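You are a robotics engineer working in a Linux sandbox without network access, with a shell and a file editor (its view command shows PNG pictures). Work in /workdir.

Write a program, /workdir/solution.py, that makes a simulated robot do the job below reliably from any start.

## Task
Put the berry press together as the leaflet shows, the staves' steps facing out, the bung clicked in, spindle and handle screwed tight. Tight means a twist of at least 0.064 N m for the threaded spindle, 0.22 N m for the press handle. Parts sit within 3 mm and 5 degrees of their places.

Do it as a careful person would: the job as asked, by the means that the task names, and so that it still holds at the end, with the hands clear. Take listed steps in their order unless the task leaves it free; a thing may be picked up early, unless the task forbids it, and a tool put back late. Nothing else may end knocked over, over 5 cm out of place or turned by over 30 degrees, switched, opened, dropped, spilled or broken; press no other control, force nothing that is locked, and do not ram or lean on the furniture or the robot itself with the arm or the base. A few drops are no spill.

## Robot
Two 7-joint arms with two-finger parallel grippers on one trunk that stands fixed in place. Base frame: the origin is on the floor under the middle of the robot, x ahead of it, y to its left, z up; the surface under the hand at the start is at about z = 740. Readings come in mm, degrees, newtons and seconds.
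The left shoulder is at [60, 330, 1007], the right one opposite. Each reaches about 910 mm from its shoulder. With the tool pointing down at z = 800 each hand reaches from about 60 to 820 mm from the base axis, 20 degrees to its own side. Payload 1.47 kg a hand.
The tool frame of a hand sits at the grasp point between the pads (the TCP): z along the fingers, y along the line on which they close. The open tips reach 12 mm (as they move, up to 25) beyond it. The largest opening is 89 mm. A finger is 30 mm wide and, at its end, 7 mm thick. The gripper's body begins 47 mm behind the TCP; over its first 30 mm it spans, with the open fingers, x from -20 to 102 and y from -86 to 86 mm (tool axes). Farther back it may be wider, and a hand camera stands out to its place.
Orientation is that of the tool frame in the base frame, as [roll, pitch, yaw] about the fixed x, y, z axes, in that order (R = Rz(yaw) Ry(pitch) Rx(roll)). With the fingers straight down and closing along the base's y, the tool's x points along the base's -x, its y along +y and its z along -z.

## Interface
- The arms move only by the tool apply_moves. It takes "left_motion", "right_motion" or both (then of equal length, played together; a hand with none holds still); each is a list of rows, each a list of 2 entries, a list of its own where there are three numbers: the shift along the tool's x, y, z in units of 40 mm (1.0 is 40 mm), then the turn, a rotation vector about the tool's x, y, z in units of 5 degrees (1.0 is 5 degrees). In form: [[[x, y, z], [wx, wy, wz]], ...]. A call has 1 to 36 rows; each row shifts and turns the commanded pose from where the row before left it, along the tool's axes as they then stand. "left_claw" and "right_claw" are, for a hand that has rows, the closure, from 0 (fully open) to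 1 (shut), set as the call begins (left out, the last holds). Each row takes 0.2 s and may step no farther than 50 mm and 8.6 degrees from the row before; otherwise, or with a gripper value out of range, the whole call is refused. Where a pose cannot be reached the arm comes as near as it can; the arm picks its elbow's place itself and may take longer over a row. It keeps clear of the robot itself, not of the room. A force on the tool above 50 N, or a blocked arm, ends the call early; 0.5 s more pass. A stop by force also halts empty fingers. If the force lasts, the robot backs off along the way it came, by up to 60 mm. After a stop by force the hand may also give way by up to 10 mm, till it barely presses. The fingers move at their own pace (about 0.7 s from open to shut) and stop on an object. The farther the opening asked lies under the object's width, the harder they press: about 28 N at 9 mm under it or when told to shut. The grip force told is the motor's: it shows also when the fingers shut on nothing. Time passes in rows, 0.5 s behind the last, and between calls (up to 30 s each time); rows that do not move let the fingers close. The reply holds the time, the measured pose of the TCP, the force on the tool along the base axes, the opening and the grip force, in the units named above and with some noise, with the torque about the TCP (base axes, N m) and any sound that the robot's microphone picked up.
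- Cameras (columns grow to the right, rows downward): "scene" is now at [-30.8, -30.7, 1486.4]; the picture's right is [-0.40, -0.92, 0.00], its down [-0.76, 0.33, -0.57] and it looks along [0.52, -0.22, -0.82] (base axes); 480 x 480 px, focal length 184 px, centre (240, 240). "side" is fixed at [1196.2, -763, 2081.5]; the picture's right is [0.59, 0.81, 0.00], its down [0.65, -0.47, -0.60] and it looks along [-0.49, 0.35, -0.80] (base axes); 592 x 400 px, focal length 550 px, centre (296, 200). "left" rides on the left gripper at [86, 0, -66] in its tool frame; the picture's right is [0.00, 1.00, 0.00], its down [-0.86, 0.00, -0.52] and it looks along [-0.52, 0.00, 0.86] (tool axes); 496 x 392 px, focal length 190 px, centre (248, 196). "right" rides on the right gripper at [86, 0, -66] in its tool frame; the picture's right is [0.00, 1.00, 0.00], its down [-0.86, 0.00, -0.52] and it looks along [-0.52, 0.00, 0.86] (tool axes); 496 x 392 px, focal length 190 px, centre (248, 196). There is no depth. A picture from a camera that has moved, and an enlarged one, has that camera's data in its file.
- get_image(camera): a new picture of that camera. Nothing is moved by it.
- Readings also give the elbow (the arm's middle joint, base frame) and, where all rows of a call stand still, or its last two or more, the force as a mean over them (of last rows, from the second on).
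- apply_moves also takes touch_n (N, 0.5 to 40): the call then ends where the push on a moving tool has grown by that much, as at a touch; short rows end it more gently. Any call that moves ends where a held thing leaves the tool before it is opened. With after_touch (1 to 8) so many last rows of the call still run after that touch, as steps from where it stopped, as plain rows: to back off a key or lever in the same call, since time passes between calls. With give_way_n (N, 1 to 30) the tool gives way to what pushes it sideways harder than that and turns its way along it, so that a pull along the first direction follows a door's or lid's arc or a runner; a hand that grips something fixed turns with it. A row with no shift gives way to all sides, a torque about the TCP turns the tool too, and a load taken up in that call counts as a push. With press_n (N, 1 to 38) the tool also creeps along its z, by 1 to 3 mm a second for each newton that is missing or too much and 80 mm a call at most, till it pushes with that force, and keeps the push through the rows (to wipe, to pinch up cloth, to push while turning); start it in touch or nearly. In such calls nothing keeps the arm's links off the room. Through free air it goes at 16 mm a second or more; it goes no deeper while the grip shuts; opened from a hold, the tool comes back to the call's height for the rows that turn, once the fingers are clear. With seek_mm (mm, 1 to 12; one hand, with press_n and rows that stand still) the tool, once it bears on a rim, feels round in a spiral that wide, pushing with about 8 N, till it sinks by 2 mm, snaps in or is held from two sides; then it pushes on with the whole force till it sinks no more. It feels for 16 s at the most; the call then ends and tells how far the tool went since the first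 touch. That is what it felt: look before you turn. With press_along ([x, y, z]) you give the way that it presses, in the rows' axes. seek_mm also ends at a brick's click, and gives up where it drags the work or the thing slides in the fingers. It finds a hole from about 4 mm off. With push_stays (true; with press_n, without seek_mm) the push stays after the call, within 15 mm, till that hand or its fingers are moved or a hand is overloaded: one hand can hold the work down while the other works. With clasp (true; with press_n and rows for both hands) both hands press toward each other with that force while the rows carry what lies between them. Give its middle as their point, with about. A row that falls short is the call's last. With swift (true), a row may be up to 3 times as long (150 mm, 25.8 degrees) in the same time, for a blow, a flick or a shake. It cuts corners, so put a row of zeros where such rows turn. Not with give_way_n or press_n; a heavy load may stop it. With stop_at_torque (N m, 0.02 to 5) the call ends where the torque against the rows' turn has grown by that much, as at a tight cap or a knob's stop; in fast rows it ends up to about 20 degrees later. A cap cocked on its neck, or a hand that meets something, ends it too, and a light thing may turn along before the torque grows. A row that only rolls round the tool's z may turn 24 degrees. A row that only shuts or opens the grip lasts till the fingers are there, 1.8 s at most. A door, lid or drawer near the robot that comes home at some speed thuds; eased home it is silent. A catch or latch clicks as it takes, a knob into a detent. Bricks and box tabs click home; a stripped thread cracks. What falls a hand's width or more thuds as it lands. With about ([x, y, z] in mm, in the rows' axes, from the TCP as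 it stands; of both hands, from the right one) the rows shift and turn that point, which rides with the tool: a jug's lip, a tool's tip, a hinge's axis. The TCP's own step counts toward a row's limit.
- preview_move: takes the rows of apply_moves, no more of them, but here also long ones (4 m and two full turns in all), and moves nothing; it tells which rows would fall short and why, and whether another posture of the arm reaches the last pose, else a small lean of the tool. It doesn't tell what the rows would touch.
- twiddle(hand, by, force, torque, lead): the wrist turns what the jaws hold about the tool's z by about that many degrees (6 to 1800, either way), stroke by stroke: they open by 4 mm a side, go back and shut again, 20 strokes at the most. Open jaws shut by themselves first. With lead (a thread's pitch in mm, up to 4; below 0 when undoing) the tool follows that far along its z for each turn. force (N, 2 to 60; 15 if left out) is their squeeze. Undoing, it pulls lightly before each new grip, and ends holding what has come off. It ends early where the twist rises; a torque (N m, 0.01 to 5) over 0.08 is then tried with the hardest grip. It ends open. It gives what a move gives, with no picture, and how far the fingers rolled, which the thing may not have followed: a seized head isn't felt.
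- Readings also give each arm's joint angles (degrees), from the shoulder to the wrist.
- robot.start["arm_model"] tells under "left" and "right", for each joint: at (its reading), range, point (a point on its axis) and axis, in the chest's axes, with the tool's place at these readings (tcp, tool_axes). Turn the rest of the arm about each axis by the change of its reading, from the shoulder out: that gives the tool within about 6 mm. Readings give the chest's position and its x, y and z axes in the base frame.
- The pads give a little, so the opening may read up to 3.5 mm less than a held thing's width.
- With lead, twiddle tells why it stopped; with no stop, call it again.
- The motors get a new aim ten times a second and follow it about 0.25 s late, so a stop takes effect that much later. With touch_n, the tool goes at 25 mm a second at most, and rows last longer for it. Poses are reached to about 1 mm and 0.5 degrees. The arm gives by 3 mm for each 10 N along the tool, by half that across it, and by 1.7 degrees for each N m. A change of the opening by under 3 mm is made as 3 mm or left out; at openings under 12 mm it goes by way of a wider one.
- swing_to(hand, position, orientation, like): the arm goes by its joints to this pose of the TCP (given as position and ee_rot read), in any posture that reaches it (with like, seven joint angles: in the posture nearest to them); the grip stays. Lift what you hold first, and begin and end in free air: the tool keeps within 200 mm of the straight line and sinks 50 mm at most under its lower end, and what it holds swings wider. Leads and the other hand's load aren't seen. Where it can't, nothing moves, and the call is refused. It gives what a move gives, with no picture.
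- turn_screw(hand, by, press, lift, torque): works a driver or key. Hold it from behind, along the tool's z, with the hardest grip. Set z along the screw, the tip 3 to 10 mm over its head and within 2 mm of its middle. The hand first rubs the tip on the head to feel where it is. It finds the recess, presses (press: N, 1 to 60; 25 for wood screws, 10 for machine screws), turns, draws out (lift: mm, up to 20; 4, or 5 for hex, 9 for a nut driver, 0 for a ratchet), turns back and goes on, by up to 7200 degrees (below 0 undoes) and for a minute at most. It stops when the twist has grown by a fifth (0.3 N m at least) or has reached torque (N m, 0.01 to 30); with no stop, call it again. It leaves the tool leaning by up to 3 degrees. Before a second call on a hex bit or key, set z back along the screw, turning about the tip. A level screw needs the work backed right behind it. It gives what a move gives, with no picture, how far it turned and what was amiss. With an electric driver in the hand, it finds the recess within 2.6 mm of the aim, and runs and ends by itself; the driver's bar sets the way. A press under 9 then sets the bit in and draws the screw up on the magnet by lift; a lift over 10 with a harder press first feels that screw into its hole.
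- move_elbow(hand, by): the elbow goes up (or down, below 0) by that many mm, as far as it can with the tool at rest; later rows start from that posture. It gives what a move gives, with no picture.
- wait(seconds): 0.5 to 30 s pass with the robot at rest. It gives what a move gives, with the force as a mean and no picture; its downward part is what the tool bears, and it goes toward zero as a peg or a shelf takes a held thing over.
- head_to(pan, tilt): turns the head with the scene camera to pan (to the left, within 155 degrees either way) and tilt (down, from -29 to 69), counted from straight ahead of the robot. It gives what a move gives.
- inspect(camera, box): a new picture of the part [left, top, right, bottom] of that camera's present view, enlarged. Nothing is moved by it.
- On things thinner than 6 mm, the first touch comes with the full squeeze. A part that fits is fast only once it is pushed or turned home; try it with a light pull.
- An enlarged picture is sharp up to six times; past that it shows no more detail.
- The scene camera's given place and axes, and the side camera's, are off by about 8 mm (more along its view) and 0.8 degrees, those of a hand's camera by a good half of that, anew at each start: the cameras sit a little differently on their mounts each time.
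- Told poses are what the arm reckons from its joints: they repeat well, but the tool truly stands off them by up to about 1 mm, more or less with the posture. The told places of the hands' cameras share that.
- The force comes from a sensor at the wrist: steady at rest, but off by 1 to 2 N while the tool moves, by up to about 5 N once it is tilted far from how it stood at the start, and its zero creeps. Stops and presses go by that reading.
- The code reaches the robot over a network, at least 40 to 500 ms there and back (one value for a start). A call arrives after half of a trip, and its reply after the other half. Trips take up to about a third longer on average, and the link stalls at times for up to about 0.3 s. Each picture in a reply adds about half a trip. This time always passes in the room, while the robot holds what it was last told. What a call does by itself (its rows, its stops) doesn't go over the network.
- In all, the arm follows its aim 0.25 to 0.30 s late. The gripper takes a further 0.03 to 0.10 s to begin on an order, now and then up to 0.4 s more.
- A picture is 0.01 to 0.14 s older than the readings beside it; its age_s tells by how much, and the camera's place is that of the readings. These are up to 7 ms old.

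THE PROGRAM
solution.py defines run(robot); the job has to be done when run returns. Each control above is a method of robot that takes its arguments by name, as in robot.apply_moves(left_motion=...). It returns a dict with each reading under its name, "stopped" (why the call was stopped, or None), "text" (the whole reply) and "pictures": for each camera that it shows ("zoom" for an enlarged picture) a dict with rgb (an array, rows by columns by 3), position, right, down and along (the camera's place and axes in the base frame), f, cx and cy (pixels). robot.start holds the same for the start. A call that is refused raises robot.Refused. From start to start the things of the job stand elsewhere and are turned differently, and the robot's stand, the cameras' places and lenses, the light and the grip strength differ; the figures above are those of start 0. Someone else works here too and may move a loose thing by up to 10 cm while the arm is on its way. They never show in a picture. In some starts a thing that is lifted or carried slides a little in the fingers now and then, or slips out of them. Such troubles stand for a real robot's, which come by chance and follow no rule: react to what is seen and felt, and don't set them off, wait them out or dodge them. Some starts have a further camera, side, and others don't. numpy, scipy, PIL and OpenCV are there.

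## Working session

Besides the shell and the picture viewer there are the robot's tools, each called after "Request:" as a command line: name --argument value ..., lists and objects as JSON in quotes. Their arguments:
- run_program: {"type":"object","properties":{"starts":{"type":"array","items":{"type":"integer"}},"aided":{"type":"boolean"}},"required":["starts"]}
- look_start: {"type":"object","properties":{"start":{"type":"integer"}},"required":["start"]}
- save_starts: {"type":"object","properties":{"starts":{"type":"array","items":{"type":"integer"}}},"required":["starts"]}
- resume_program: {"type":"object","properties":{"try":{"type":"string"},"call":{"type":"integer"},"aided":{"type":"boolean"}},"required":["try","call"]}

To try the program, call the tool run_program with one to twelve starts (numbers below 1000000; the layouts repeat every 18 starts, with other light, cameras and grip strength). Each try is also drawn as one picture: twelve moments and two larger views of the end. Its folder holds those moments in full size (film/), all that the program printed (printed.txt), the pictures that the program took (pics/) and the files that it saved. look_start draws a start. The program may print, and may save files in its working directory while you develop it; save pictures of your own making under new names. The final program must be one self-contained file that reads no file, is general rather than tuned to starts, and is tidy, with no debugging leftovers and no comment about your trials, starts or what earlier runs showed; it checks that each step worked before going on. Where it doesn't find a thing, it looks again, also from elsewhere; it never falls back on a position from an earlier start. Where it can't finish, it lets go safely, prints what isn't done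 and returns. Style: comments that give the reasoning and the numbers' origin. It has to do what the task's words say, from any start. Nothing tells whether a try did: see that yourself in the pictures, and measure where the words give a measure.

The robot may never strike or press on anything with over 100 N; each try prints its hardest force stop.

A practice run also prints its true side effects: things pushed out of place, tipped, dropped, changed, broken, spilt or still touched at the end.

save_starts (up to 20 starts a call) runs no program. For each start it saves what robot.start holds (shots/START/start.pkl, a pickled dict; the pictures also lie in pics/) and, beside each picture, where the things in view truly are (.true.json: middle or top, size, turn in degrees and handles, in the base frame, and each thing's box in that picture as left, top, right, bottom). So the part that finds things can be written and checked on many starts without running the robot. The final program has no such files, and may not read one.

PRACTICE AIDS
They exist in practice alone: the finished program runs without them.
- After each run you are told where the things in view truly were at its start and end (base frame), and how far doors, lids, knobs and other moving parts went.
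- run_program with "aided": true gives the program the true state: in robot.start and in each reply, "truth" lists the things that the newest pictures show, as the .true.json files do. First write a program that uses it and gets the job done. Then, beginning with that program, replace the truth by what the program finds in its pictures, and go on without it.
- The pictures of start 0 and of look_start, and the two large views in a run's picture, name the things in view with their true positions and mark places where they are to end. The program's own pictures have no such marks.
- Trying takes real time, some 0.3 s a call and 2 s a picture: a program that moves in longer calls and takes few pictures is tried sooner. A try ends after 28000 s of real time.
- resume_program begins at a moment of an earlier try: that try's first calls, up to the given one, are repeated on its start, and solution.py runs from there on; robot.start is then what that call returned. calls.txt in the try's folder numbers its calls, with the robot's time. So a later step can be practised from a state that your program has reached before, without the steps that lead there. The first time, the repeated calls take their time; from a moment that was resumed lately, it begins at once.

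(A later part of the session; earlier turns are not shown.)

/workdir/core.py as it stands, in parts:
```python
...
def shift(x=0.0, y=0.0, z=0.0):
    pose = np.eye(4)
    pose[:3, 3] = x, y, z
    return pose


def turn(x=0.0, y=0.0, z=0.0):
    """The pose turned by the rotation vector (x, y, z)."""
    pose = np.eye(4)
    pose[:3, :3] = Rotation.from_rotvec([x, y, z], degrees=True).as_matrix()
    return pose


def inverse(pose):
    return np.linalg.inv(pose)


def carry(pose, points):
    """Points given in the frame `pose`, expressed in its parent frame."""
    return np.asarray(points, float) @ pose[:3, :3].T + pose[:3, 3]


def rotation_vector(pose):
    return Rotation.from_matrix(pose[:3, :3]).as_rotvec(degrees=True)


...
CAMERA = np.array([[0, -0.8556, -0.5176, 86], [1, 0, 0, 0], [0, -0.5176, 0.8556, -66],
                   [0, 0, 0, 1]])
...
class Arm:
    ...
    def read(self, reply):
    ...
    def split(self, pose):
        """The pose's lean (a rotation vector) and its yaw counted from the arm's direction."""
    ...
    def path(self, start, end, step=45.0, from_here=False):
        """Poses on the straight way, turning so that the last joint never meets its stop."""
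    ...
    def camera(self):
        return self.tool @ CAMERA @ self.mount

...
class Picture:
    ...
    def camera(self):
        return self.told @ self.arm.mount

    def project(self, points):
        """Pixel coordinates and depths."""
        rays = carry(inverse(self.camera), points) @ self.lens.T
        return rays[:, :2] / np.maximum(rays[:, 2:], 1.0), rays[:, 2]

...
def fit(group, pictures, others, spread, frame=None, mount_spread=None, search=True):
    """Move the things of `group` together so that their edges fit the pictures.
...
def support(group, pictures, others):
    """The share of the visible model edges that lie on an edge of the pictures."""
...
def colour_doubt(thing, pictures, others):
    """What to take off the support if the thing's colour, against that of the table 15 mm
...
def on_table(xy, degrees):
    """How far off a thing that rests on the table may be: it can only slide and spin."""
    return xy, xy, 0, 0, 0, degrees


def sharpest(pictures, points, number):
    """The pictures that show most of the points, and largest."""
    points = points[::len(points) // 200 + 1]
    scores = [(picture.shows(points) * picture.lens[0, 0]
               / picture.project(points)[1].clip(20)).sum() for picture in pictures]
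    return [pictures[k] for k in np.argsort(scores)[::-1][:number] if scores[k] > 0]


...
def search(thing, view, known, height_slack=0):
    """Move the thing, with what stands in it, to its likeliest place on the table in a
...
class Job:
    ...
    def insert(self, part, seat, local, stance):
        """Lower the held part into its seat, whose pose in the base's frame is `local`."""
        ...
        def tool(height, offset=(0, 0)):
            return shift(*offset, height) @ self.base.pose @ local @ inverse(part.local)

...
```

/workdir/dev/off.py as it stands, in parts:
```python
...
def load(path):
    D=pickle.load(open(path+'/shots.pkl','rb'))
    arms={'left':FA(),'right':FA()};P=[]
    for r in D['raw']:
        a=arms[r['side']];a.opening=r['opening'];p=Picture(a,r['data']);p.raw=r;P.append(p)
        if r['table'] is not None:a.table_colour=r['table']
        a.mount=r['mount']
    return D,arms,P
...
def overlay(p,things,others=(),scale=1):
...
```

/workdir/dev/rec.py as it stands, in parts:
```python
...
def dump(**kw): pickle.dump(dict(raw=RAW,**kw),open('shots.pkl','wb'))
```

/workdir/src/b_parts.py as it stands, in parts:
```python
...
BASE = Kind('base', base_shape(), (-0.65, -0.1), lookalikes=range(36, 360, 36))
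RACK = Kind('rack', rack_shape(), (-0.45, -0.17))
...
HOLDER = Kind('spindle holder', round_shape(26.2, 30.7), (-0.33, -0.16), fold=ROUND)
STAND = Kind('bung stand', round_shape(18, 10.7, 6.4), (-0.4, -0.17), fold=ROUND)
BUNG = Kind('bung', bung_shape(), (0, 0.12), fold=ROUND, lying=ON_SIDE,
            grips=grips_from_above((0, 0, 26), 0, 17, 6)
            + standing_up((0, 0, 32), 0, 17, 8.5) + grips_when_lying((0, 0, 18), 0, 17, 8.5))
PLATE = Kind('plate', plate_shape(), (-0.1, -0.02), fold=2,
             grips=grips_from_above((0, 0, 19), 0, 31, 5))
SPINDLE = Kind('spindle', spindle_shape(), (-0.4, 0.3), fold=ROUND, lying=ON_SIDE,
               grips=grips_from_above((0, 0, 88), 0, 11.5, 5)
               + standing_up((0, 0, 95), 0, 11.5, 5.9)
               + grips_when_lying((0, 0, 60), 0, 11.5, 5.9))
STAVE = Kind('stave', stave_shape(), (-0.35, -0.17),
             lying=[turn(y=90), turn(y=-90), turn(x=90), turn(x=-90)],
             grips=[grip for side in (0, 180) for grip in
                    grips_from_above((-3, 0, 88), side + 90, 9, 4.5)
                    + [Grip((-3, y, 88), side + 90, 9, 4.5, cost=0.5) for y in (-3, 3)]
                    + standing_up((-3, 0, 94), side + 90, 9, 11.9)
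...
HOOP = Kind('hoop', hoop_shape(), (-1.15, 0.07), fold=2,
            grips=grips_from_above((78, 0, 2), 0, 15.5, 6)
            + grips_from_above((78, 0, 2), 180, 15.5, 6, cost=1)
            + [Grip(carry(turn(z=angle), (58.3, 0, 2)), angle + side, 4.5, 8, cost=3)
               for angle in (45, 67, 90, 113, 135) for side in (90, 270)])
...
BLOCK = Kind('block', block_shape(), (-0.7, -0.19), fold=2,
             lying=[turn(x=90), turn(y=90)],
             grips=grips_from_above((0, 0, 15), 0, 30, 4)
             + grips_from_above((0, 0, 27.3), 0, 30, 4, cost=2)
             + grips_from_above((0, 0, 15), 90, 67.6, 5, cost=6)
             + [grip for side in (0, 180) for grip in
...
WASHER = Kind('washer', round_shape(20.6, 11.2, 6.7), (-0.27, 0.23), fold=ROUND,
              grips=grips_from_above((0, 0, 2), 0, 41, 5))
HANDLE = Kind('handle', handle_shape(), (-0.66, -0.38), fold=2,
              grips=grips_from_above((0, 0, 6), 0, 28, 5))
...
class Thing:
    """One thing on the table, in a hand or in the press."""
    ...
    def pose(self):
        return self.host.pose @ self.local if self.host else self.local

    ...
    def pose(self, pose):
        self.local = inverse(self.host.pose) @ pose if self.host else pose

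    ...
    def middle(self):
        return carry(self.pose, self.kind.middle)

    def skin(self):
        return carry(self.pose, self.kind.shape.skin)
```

```bash
cd /workdir && cat > /tmp/l.py <<'E'
import sys;sys.path.insert(0,'/workdir/dev')
from off import *
D,arms,P=load('/workdir/runs/022_start0')
for i,p in enumerate(P):
    t=p.raw['tool'];tr=p.raw['truth']
    b=[(x['name'],x.get('turn')) for x in (tr or []) if 'block' in x['name']] if isinstance(tr,list) else None
    if i>100: print(i,t[:3,3].round(0),round(p.opening),b)
print(P[110].raw['truth'])
E
python3 /tmp/l.py | cut -c1-400 | head -50
```

```text
101 [357.  -1. 914.] 30 [('spacer block', None), ('spacer block', None)]
102 [357.  -1. 915.] 38 [('spacer block', None), ('spacer block', None)]
103 [ 456. -250.  951.] 30 [('spacer block', None), ('spacer block', None)]
104 [ 455. -250.  950.] 30 [('spacer block', None), ('spacer block', None)]
105 [ 454. -250.  935.] 38 [('spacer block', None), ('spacer block', None)]
106 [ 401. -401.  901.] 38 [('spacer block', None), ('spacer block', None)]
107 [ 456. -249.  937.] 39 [('spacer block', None), ('spacer block', None)]
108 [ 454. -252.  936.] 39 [('spacer block', None), ('spacer block', None)]
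109 [ 454. -251.  932.] 51 [('spacer block', None), ('spacer block', None)]
110 [ 309. -611.  907.] 51 [('spacer block', None), ('spacer block', None)]
111 [ 454. -249.  955.] 28 [('spacer block', None), ('spacer block', None)]
112 [ 455. -250.  952.] 28 [('spacer block', None), ('spacer block', None)]
113 [ 400. -490. 1085.] 26 [('spacer block', None), ('spacer block', None)]
114 [ 400. -490. 1085.] 26 [('spacer block', None), ('spacer block', None)]
115 [ 400. -490. 1085.] 26 [('spacer block', None), ('spacer block', None)]
116 [ 400. -490. 1085.] 26 [('spacer block', None), ('spacer block', None)]
117 [ 399. -179. 1086.] 26 [('spacer block', None), ('spacer block', None)]
118 [ 399. -179. 1086.] 26 [('spacer block', None), ('spacer block', None)]
119 [ 399. -179. 1086.] 26 [('spacer block', None), ('spacer block', None)]
120 [ 399. -179. 1086.] 26 [('spacer block', None), ('spacer block', None)]
121 [ 400.  130. 1086.] 26 [('spacer block', None), ('spacer block', None)]
122 [ 400.  130. 1086.] 26 [('spacer block', None), ('spacer block', None)]
123 [ 400.  130. 1086.] 26 [('spacer block', None), ('spacer block', None)]
124 [ 400.  130. 1086.] 26 [('spacer block', None), ('spacer block', None)]
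125 [ 453. -252.  953.] 26 [('spacer block', None), ('spacer block', None)]
126 [ 454. -254.  956.] 26 [('spacer block', None), ('spacer block', None)]
127 [ 480.   -9. 1084.] 26 [('spacer block', None), ('spacer block', None)]
128 [ 480.   -9. 1084.] 26 [('spacer block', None), ('spacer block', None)]
129 [ 480.   -9. 1084.] 26 [('spacer block', None), ('spacer block', None)]
130 [ 480.   -9. 1084.] 26 [('spacer block', None), ('spacer block', None)]
131 [ 479. -321. 1085.] 26 [('spacer block', None), ('spacer block', None)]
132 [ 479. -321. 1085.] 26 [('spacer block', None), ('spacer block', None)]
133 [ 479. -321. 1085.] 26 [('spacer block', None), ('spacer block', None)]
134 [ 479. -321. 1085.] 26 [('spacer block', None), ('spacer block', None)]
135 [ 480. -630. 1085.] 26 [('spacer block', None), ('spacer block', None)]
136 [ 480. -630. 1085.] 26 [('spacer block', None), ('spacer block', None)]
137 [ 480. -630. 1085.] 26 [('spacer block', None), ('spacer block', None)]
138 [ 480. -630. 1085.] 26 [('spacer block', None), ('spacer block', None)]
139 [ 452. -251.  956.] 26 [('spacer block', None), ('spacer block', None)]
140 [ 454. -252.  959.] 26 [('spacer block', None), ('spacer block', None)]
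141 [ 451. -561. 1086.] 26 [('spacer block', None), ('spacer block', None)]
142 [ 451. -561. 1086.] 26 [('spacer block', None), ('spacer block', None)]
143 [ 451. -561. 1086.] 26 [('spacer block', None), ('spacer block', None)]
144 [ 451. -561. 1086.] 26 [('spacer block', None), ('spacer block', None)]
145 [ 450. -249. 1085.] 26 [('spacer block', None), ('spacer block', None)]
146 [ 450. -249. 1085.] 26 [('spacer block', None), ('spacer block', None)]
147 [ 450. -249. 1085.] 26 [('spacer block', None), ('spacer block', None)]
148 [ 450. -249. 1085.] 26 [('spacer block', None), ('spacer block', None)]
149 [ 450.   60. 1086.] 26 [('spacer block', None), ('spacer block', None)]
150 [ 450.   60. 1086.] 26 [('spacer block', None), ('spacer block', None)]
```

```bash
cd /workdir && cat > /tmp/l.py <<'E'
import sys;sys.path.insert(0,'/workdir/dev')
from off import *
D,arms,P=load('/workdir/runs/022_start0')
for i in (101,105,107,109,111,112,117,125,126,139,140):
    tr=P[i].raw['truth']
    print(i,[ (x['centre'],x.get('yaw',x.get('turn_deg'))) for x in tr if 'block' in x['name']])
print([x for x in P[109].raw['truth'] if 'block' in x['name']][0])
E
python3 /tmp/l.py | cut -c1-400 | head -50
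```

```text
101 [([456.0, -249.0, 811.0], 0.0), ([357.0, -1.0, 892.0], 60.0)]
105 [([456.0, -249.0, 811.0], 0.0), ([455.0, -251.0, 845.0], 91.0)]
107 [([456.0, -249.0, 811.0], 0.0), ([455.0, -251.0, 845.0], 91.0)]
109 [([456.0, -249.0, 811.0], 0.0), ([455.0, -251.0, 845.0], 91.0)]
111 [([456.0, -249.0, 811.0], 0.0), ([455.0, -251.0, 845.0], 91.0)]
112 [([456.0, -249.0, 811.0], 0.0), ([455.0, -251.0, 845.0], 91.0)]
117 [([454.0, -251.0, 811.0], -1.0), ([454.0, -251.0, 845.0], 88.0)]
125 [([454.0, -251.0, 811.0], -1.0), ([454.0, -251.0, 845.0], 88.0)]
126 [([454.0, -251.0, 811.0], -1.0), ([454.0, -251.0, 845.0], 88.0)]
139 [([454.0, -251.0, 811.0], -2.0), ([454.0, -251.0, 845.0], 84.0)]
140 [([454.0, -251.0, 811.0], -2.0), ([454.0, -251.0, 845.0], 84.0)]
{'name': 'spacer block', 'centre': [456.0, -249.0, 811.0], 'size': [68.0, 30.0, 34.0], 'yaw': 0.0, 'tilt': 0, 'foot_top_z': [794.0, 828.0]}
```

```bash
cd /workdir && cat > /tmp/l.py <<'E'
import sys,re;sys.path.insert(0,'/workdir/dev')
from off import *
D,arms,P=load('/workdir/runs/022_start0')
txt=open('/workdir/runs/022_start0/printed.txt').read().splitlines()
picks=[(l.split()[1],int(re.search(r'grip (\d+)',l).group(1))) for l in txt if l.strip().startswith('pick')]
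KIND={k.name:k for k in (BUNG,PLATE,SPINDLE,STAVE,HOOP,BLOCK,WASHER,HANDLE)}
W=dict(bung=15.9,plate=31.2,spindle=11.2,stave=9.2,hoop=15.9,block=30,washer=38.8,handle=28.1)
i=20;out=[]
for name,g in picks:
    i+=1
    while not (abs(P[i].opening-W[name])<0.5 and abs(P[i-1].opening-W[name])>0.5): i+=1
    p=P[i];k=KIND[name];tool=p.told@inverse(CAMERA);p.arm.mount=p.raw['mount']
    prior=tool@inverse(k.grips[g].tool)
    fr=tool@shift(z=17)
    row=[]
    for sp in ((0,0,0,0,0,0),(3,.5,3,.7,3,1),(0,.5,3,.7,3,1),(0,0.5,0,0.7,0,1)):
        t=Thing(k,prior)
        s=support([t],[p],[]) if not any(sp) else fit([t],[p],[],sp,fr)
        d=inverse(fr)@t.pose@inverse(prior)@fr
        row.append('%.2f %s %s'%(s,d[:3,3].round(1),rotation_vector(d).round(1)) if any(sp) else '%.2f'%s)
    print(i,name,' | '.join(row));out.append((i,name,prior))
pickle.dump(out,open('/tmp/held.pkl','wb'))
E
python3 /tmp/l.py
```

```text
24 bung 0.43 | 0.69 [-2.5  0.4  1.8] [ 0.8  1.4 -0.2] | 0.63 [-0.   0.4 -0.2] [-0.   3.   0.3] | 0.49 [-0.  -0.6 -0. ] [ 0.7 -0.  -1. ]
26 bung 0.59 | 0.75 [-1.  -0.2  2.5] [ 1.5 -2.8 -0.2] | 0.74 [-0.  -0.3  1.8] [ 1.3 -4.2 -1.1] | 0.67 [-0.  -0.5 -0. ] [ 0.8  0.  -1.1]
28 bung 0.24 | 0.64 [-1.   0.7  0.4] [ 0.1 -1.4 -0.6] | 0.63 [-0.   0.8 -0.4] [ 0.2 -2.3  0.6] | 0.41 [ 0.   0.7 -0. ] [-0.7 -0.  -0.1]
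33 plate 0.38 | 0.81 [-0.6  0.4 -1.2] [ 0.1 -0.2  0.4] | 0.76 [ 0.   0.5 -1.7] [0.1 0.  0.4] | 0.46 [-0.   0.3 -0. ] [-0.6  0.   0.8]
38 spindle 0.64 | 0.78 [-1.1  0.4 -0.3] [ 0.2  1.3 -0.9] | 0.77 [ 0.   0.6 -1.2] [ 0.3  0.9 -0.1] | 0.67 [0.  0.4 0. ] [ 0.2  0.  -0.2]
43 stave 0.68 | 0.81 [ 0.9  0.4 -1.8] [ 0.1 -0.2  0.5] | 0.81 [ 0.   0.4 -0.8] [0.  0.1 0.4] | 0.79 [ 0.   0.3 -0. ] [-0.   0.   0.5]
48 stave 0.56 | 0.73 [0.1 0.4 1.2] [ 0.  -0.8 -0. ] | 0.74 [-0.   0.4  1.3] [ 0.  -0.7 -0. ] | 0.72 [-0.   0.5  0. ] [ 0.   0.  -0.5]
53 stave 0.55 | 0.74 [ 0.4  0.5 -2. ] [ 0.2 -0.9  0.2] | 0.73 [-0.   0.5 -1.8] [ 0.2 -0.7  0.2] | 0.66 [ 0.   0.4 -0. ] [0.1 0.  0.3]
58 stave 0.42 | 0.77 [ 0.7  0.5 -2.1] [-0.1 -0.6  0.2] | 0.77 [ 0.   0.5 -1.7] [-0.2 -0.3 -0. ] | 0.71 [-0.   0.4  0. ] [-0.3 -0.  -0.2]
63 stave 0.61 | 0.83 [ 0.8  0.4 -1.4] [-0.   0.6  0.4] | 0.83 [ 0.   0.4 -0.5] [-0.1  0.9  0.5] | 0.76 [0.  0.3 0. ] [-0.  -0.   0.2]
68 stave 0.74 | 0.82 [-0.9  0.4 -2. ] [ 0.2  0.6 -0.1] | 0.80 [ 0.   0.3 -0.1] [ 0.2 -0.5  0.3] | 0.79 [0.  0.3 0. ] [ 0.2 -0.   0.4]
73 stave 0.39 | 0.80 [ 0.5  0.5 -2.4] [-0.3  0.1  0.6] | 0.81 [-0.   0.5 -3.1] [-0.3  0.6  0.4] | 0.80 [ 0.   0.4 -0. ] [-0.4  0.   0.6]
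78 stave 0.70 | 0.80 [-0.1  0.5 -2.3] [0.2 0.5 0.1] | 0.81 [ 0.   0.4 -1.4] [0.1 0.2 0.3] | 0.78 [ 0.   0.3 -0. ] [0.1 0.  0.3]
83 stave 0.27 | 0.81 [ 0.9  0.5 -2.8] [-0.4 -1.6  0.7] | 0.81 [-0.   0.4 -1.7] [-0.4 -1.3  0.6] | 0.78 [-0.   0.4  0. ] [-0.5 -0.   0.9]
88 stave 0.51 | 0.80 [ 0.7  0.5 -2.3] [ 0.  -0.9  0.2] | 0.78 [ 0.   0.5 -2.4] [ 0.  -0.4  0.3] | 0.75 [ 0.   0.4 -0. ] [-0.1  0.   0.5]
93 hoop 0.80 | 0.85 [ 0.6  0.3 -0.7] [-0.4 -0.4 -0.3] | 0.83 [ 0.  -0.1  0.4] [0.5 0.3 0.4] | 0.81 [ 0.  -0.3 -0. ] [0.6 0.  0.6]
97 block 0.62 | 0.79 [ 1.3  0.5 -2.2] [-0.7 -0.  -0.4] | 0.69 [ 0.   0.3 -0.9] [ 0.1  0.3 -0.3] | 0.63 [-0. -0.  0.] [-0.1 -0.   0.1]
101 block 0.58 | 0.86 [-0.   0.2 -0.8] [ 0.2 -0.2 -0.2] | 0.86 [-0.   0.3 -0.9] [-0.  -0.2 -0.3] | 0.60 [-0.   0.2 -0. ] [-0.1 -0.  -0.1]
103 block 0.58 | 0.83 [ 0.8  0.5 -1.2] [0.4 0.1 0.4] | 0.79 [-0.   0.5 -0.7] [0.6 0.3 0.5] | 0.71 [-0.   0.5 -0. ] [0.5 0.  0.6]
107 washer 0.68 | 0.83 [ 1.1  0.5 -1.5] [ 0.2  0.7 -0.6] | 0.80 [-0.   0.5 -0.4] [ 0.3 -0.2 -0.2] | 0.72 [-0.   0.3  0. ] [ 0.6  0.  -0.3]
111 handle 0.60 | 0.81 [ 0.2  0.4 -0.9] [ 0.5  0.9 -0.4] | 0.80 [-0.   0.4 -0.8] [ 0.3  0.9 -0.5] | 0.67 [0.  0.4 0. ] [-0.2  0.  -0.4]
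```

```bash
cd /workdir && cat > /tmp/l.py <<'E'
import sys,re;sys.path.insert(0,'/workdir/dev')
from off import *
D,arms,P=load('/workdir/runs/022_start0')
KIND={k.name:k for k in (BUNG,PLATE,SPINDLE,STAVE,HOOP,BLOCK,WASHER,HANDLE)}
for i,name,prior in pickle.load(open('/tmp/held.pkl','rb')):
    p=P[i];k=KIND[name];tool=p.told@inverse(CAMERA);p.arm.mount=p.raw['mount']
    fr=tool@shift(z=17);row=[]
    for sp in ((3,.5,3,.7,3,1),(2,1,4,1,2,1),(4,1,2,1,2,1),(2,1,0,1,2,1)):
        t=Thing(k,prior)
        s=fit([t],[p],[],sp,fr)
        foot=t.pose[:3,3];eye=p.camera[:3,3];ray=foot-eye;ax=tool[:3,2]
        foot2=foot+ray*((prior[:3,3]-foot)@ax)/(ray@ax)
        row.append('%.2f %s'%(s,((foot2-prior[:3,3])@tool[:3,:3])[:2].round(1)))
    print(i,name,' | '.join(row))
    if name in('stave','plate','spindle'):
      for j in (i+1,i+2):
        q=P[j];b=Thing(BASE,shift(454.5,-250,740)@turn(z=180));t=Thing(k,q.told@inverse(CAMERA)@inverse(tool)@prior)
        s=fit([b],[q],[t],(2,2,2,0,0,.5),b.pose)
        c=carry(b.pose,(0,0,35));ray=c-q.camera[:3,3];c2=c+ray*(775-c[2])/ray[2]
        print('      base %.2f'%s,b.pose[:3,3].round(1),c2[:2].round(1),'in tool',((c2-(455,-250,775))@tool[:3,:3])[:2].round(1))
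E
python3 /tmp/l.py
```

```text
24 bung 0.69 [-1.2  0.3] | 0.67 [-1.2  0.3] | 0.69 [-1.3  0.3] | 0.64 [-1.1  0.4]
26 bung 0.75 [-0.3 -1. ] | 0.71 [-0.5 -1. ] | 0.73 [-0.5 -1. ] | 0.69 [-0.2 -1. ]
28 bung 0.64 [-1.6  0.7] | 0.64 [-1.3  0.6] | 0.64 [-1.5  0.5] | 0.64 [-1.6  0.6]
33 plate 0.81 [-1.6  0.3] | 0.81 [-1.6  0.3] | 0.81 [-1.6  0.3] | 0.70 [-1.   0.5]
      base 0.81 [ 454.2 -249.7  739.6] [ 454.2 -249.5] in tool [ 0.5 -0.8]
      base 0.81 [ 454.3 -249.6  740.2] [ 454.3 -249.7] in tool [ 0.3 -0.7]
38 spindle 0.78 [0.9 0.1] | 0.77 [ 0.4 -0. ] | 0.77 [ 0.2 -0. ] | 0.77 [1.6 0. ]
      base 0.80 [ 454.4 -249.8  739.1] [ 454.5 -249.5] in tool [ 0.3 -0.6]
      base 0.80 [ 454.4 -249.6  739.7] [ 454.5 -249.4] in tool [ 0.4 -0.7]
43 stave 0.81 [-0.3  0.3] | 0.80 [-0.3  0.2] | 0.81 [-0.3  0.3] | 0.80 [-0.1  0.3]
      base 0.77 [ 454.4 -250.1  738.5] [ 454.  -249.8] in tool [ 0.5 -0.9]
      base 0.77 [ 455.  -249.6  739.4] [ 454.7 -249.4] in tool [ 0.7 -0.1]
48 stave 0.73 [-0.6  0.4] | 0.76 [-0.6  0.5] | 0.77 [-0.8  0.4] | 0.77 [-0.6  0.5]
      base 0.77 [ 455.  -249.4  738.8] [ 455.1 -249.8] in tool [-0.  -0.2]
      base 0.81 [ 455.  -250.1  739.8] [ 455.  -250.1] in tool [0.1 0.1]
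53 stave 0.74 [-2.1  0.2] | 0.72 [-2.   0.2] | 0.73 [-2.1  0.3] | 0.71 [-2.   0.5]
      base 0.68 [ 454.5 -249.3  738.9] [ 454.8 -249.4] in tool [-0.2 -0.6]
      base 0.76 [ 454.8 -249.8  739.7] [ 454.9 -249.8] in tool [-0.1 -0.2]
58 stave 0.77 [-1.4  0.7] | 0.77 [-1.4  0.9] | 0.77 [-1.3  0.5] | 0.73 [-1.3  0.7]
      base 0.67 [ 454.  -249.3  738.9] [ 454.4 -249.3] in tool [-0.1 -0.9]
      base 0.75 [ 454.6 -249.4  739.8] [ 454.7 -249.4] in tool [ 0.2 -0.7]
63 stave 0.83 [1.2 0.4] | 0.83 [1.1 0.4] | 0.83 [1.2 0.4] | 0.83 [1.4 0.5]
      base 0.68 [ 454.3 -249.9  738.5] [ 454.4 -250.4] in tool [0.6 0.4]
      base 0.64 [ 454.2 -250.1  739.3] [ 454.2 -250.4] in tool [0.6 0.6]
68 stave 0.82 [-0.8 -0.1] | 0.83 [-1.  -0.1] | 0.81 [-0.9 -0. ] | 0.80 [-0.8  0. ]
      base 0.65 [ 454.7 -250.1  738.3] [ 455.1 -250.4] in tool [0.4 0.1]
      base 0.58 [ 454.  -250.3  739.3] [ 454.3 -250.5] in tool [0.3 0.8]
73 stave 0.80 [-0.5  0.9] | 0.82 [-0.6  0.9] | 0.82 [-0.5  0.9] | 0.79 [-0.4  1. ]
      base 0.62 [ 454.4 -250.   738.4] [ 454.9 -250.1] in tool [-0.1  0.1]
      base 0.57 [ 454.5 -250.4  739.4] [ 454.8 -250.5] in tool [0.1 0.5]
78 stave 0.80 [-0.4  0.1] | 0.82 [-0.5  0.1] | 0.81 [-0.4  0.1] | 0.80 [-0.2  0.2]
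      base 0.64 [ 454.5 -250.   738.4] [ 455.  -249.8] in tool [-0.  -0.2]
      base 0.57 [ 454.8 -250.2  739.5] [ 455.  -250.1] in tool [-0.   0.1]
83 stave 0.81 [-3.1  1. ] | 0.81 [-3.  1.] | 0.82 [-3.1  1. ] | 0.78 [-2.9  1.2]
      base 0.61 [ 454.2 -250.1  738.4] [ 454.4 -249.7] in tool [-0.3 -0.6]
      base 0.55 [ 454.8 -250.3  739.5] [ 454.9 -250.1] in tool [-0.1 -0. ]
88 stave 0.80 [-1.8  0.4] | 0.79 [-1.9  0.4] | 0.80 [-1.8  0.4] | 0.77 [-1.5  0.4]
      base 0.59 [ 454.6 -249.8  738.6] [ 454.5 -249.4] in tool [ 0.4 -0.6]
      base 0.53 [ 454.8 -249.8  739.5] [ 454.8 -249.6] in tool [ 0.3 -0.4]
93 hoop 0.85 [ 0.5 -0.1] | 0.85 [0.4 0.1] | 0.84 [ 0.2 -0.2] | 0.84 [ 0.3 -0. ]
97 block 0.79 [-0.2  0.8] | 0.79 [-0.2  0.7] | 0.79 [-0.2  0.9] | 0.62 [0.5 0.4]
101 block 0.86 [-0.8  0.2] | 0.86 [-0.9  0.2] | 0.86 [-0.8  0.3] | 0.74 [-1.4  0.1]
103 block 0.83 [-0.1  0.3] | 0.83 [-0.1  0.3] | 0.83 [-0.1  0.3] | 0.69 [0.2 0.5]
107 washer 0.83 [-0.2  0.4] | 0.83 [-0.2  0.3] | 0.83 [-0.2  0.4] | 0.77 [-0.5  0.4]
111 handle 0.81 [-0.4  0.2] | 0.79 [-0.3  0.5] | 0.79 [-0.3  0.3] | 0.79 [-0.6  0.3]
```

```bash
cd /workdir && cat > /tmp/l.py <<'E'
import sys,re;sys.path.insert(0,'/workdir/dev')
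from off import *
D,arms,P=load('/workdir/runs/022_start0')
arms['right'].mount=P[113].raw['mount']
ims=[]
for rng in (range(113,125),range(127,139),range(141,153)):
  pics=[P[i] for i in rng]
  for k,pose in ((HOLDER,shift(383.9,-548.9,740)),(STAND,shift(303.2,-133.7,740)),(RACK,shift(519.2,30.1,740))):
    t=Thing(k,pose);ps=sharpest(pics,t.skin(),4)
    s=fit([t],ps,[],on_table(3,2))
    print(k.name,round(s,2),t.pose[:3,3],[round(support([t],[p],[]),2) for p in ps],colour_doubt(t,ps,[]))
    if rng[0]==113:
      for p in ps[:2]:
        im=overlay(p,[t],scale=2);u,v=(p.project(t.middle[None])[0][0]*2).astype(int)
        im=np.pad(im,((150,150),(150,150),(0,0)))[max(v,0):max(v,0)+300,max(u,0):max(u,0)+300];ims.append(cv2.resize(im,(300,300)))
cv2.imwrite('/tmp/a.png',np.hstack(ims[:4])[...,::-1])
E
python3 /tmp/l.py
```

```text
spindle holder 0.49 [ 384.07 -549.03  740.  ] [0.82, 0.25, 0.38, 0.25] 0.24679947762453977
bung stand 0.53 [ 304.15 -135.37  740.  ] [0.81, 0.17, 0.13, 0.78] 0.18143155337178254
rack 0.64 [519.2   30.84 740.  ] [0.64, 0.59, 0.49, 0.72] 0.0028954180801719696
spindle holder 0.73 [ 382.89 -548.9   740.  ] [0.73, 0.47, 0.65] 0.01910237444933676
bung stand 0.69 [ 302.32 -132.21  740.  ] [0.8, 0.53, 0.75, 0.17] 0.0023971322012099824
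rack 0.56 [518.47  31.04 740.  ] [0.69, 0.52, 0.28, 0.33] 0.07023174481559083
spindle holder 0.48 [ 383.53 -549.83  740.  ] [0.82, 0.24, 0.18, 0.66] 0.10784424121899124
bung stand 0.63 [ 302.88 -132.89  740.  ] [0.77, 0.42] 0.0005588507315191102
rack 0.62 [518.79  30.96 740.  ] [0.67, 0.51, 0.6, 0.45] 0.06323686797993046
```

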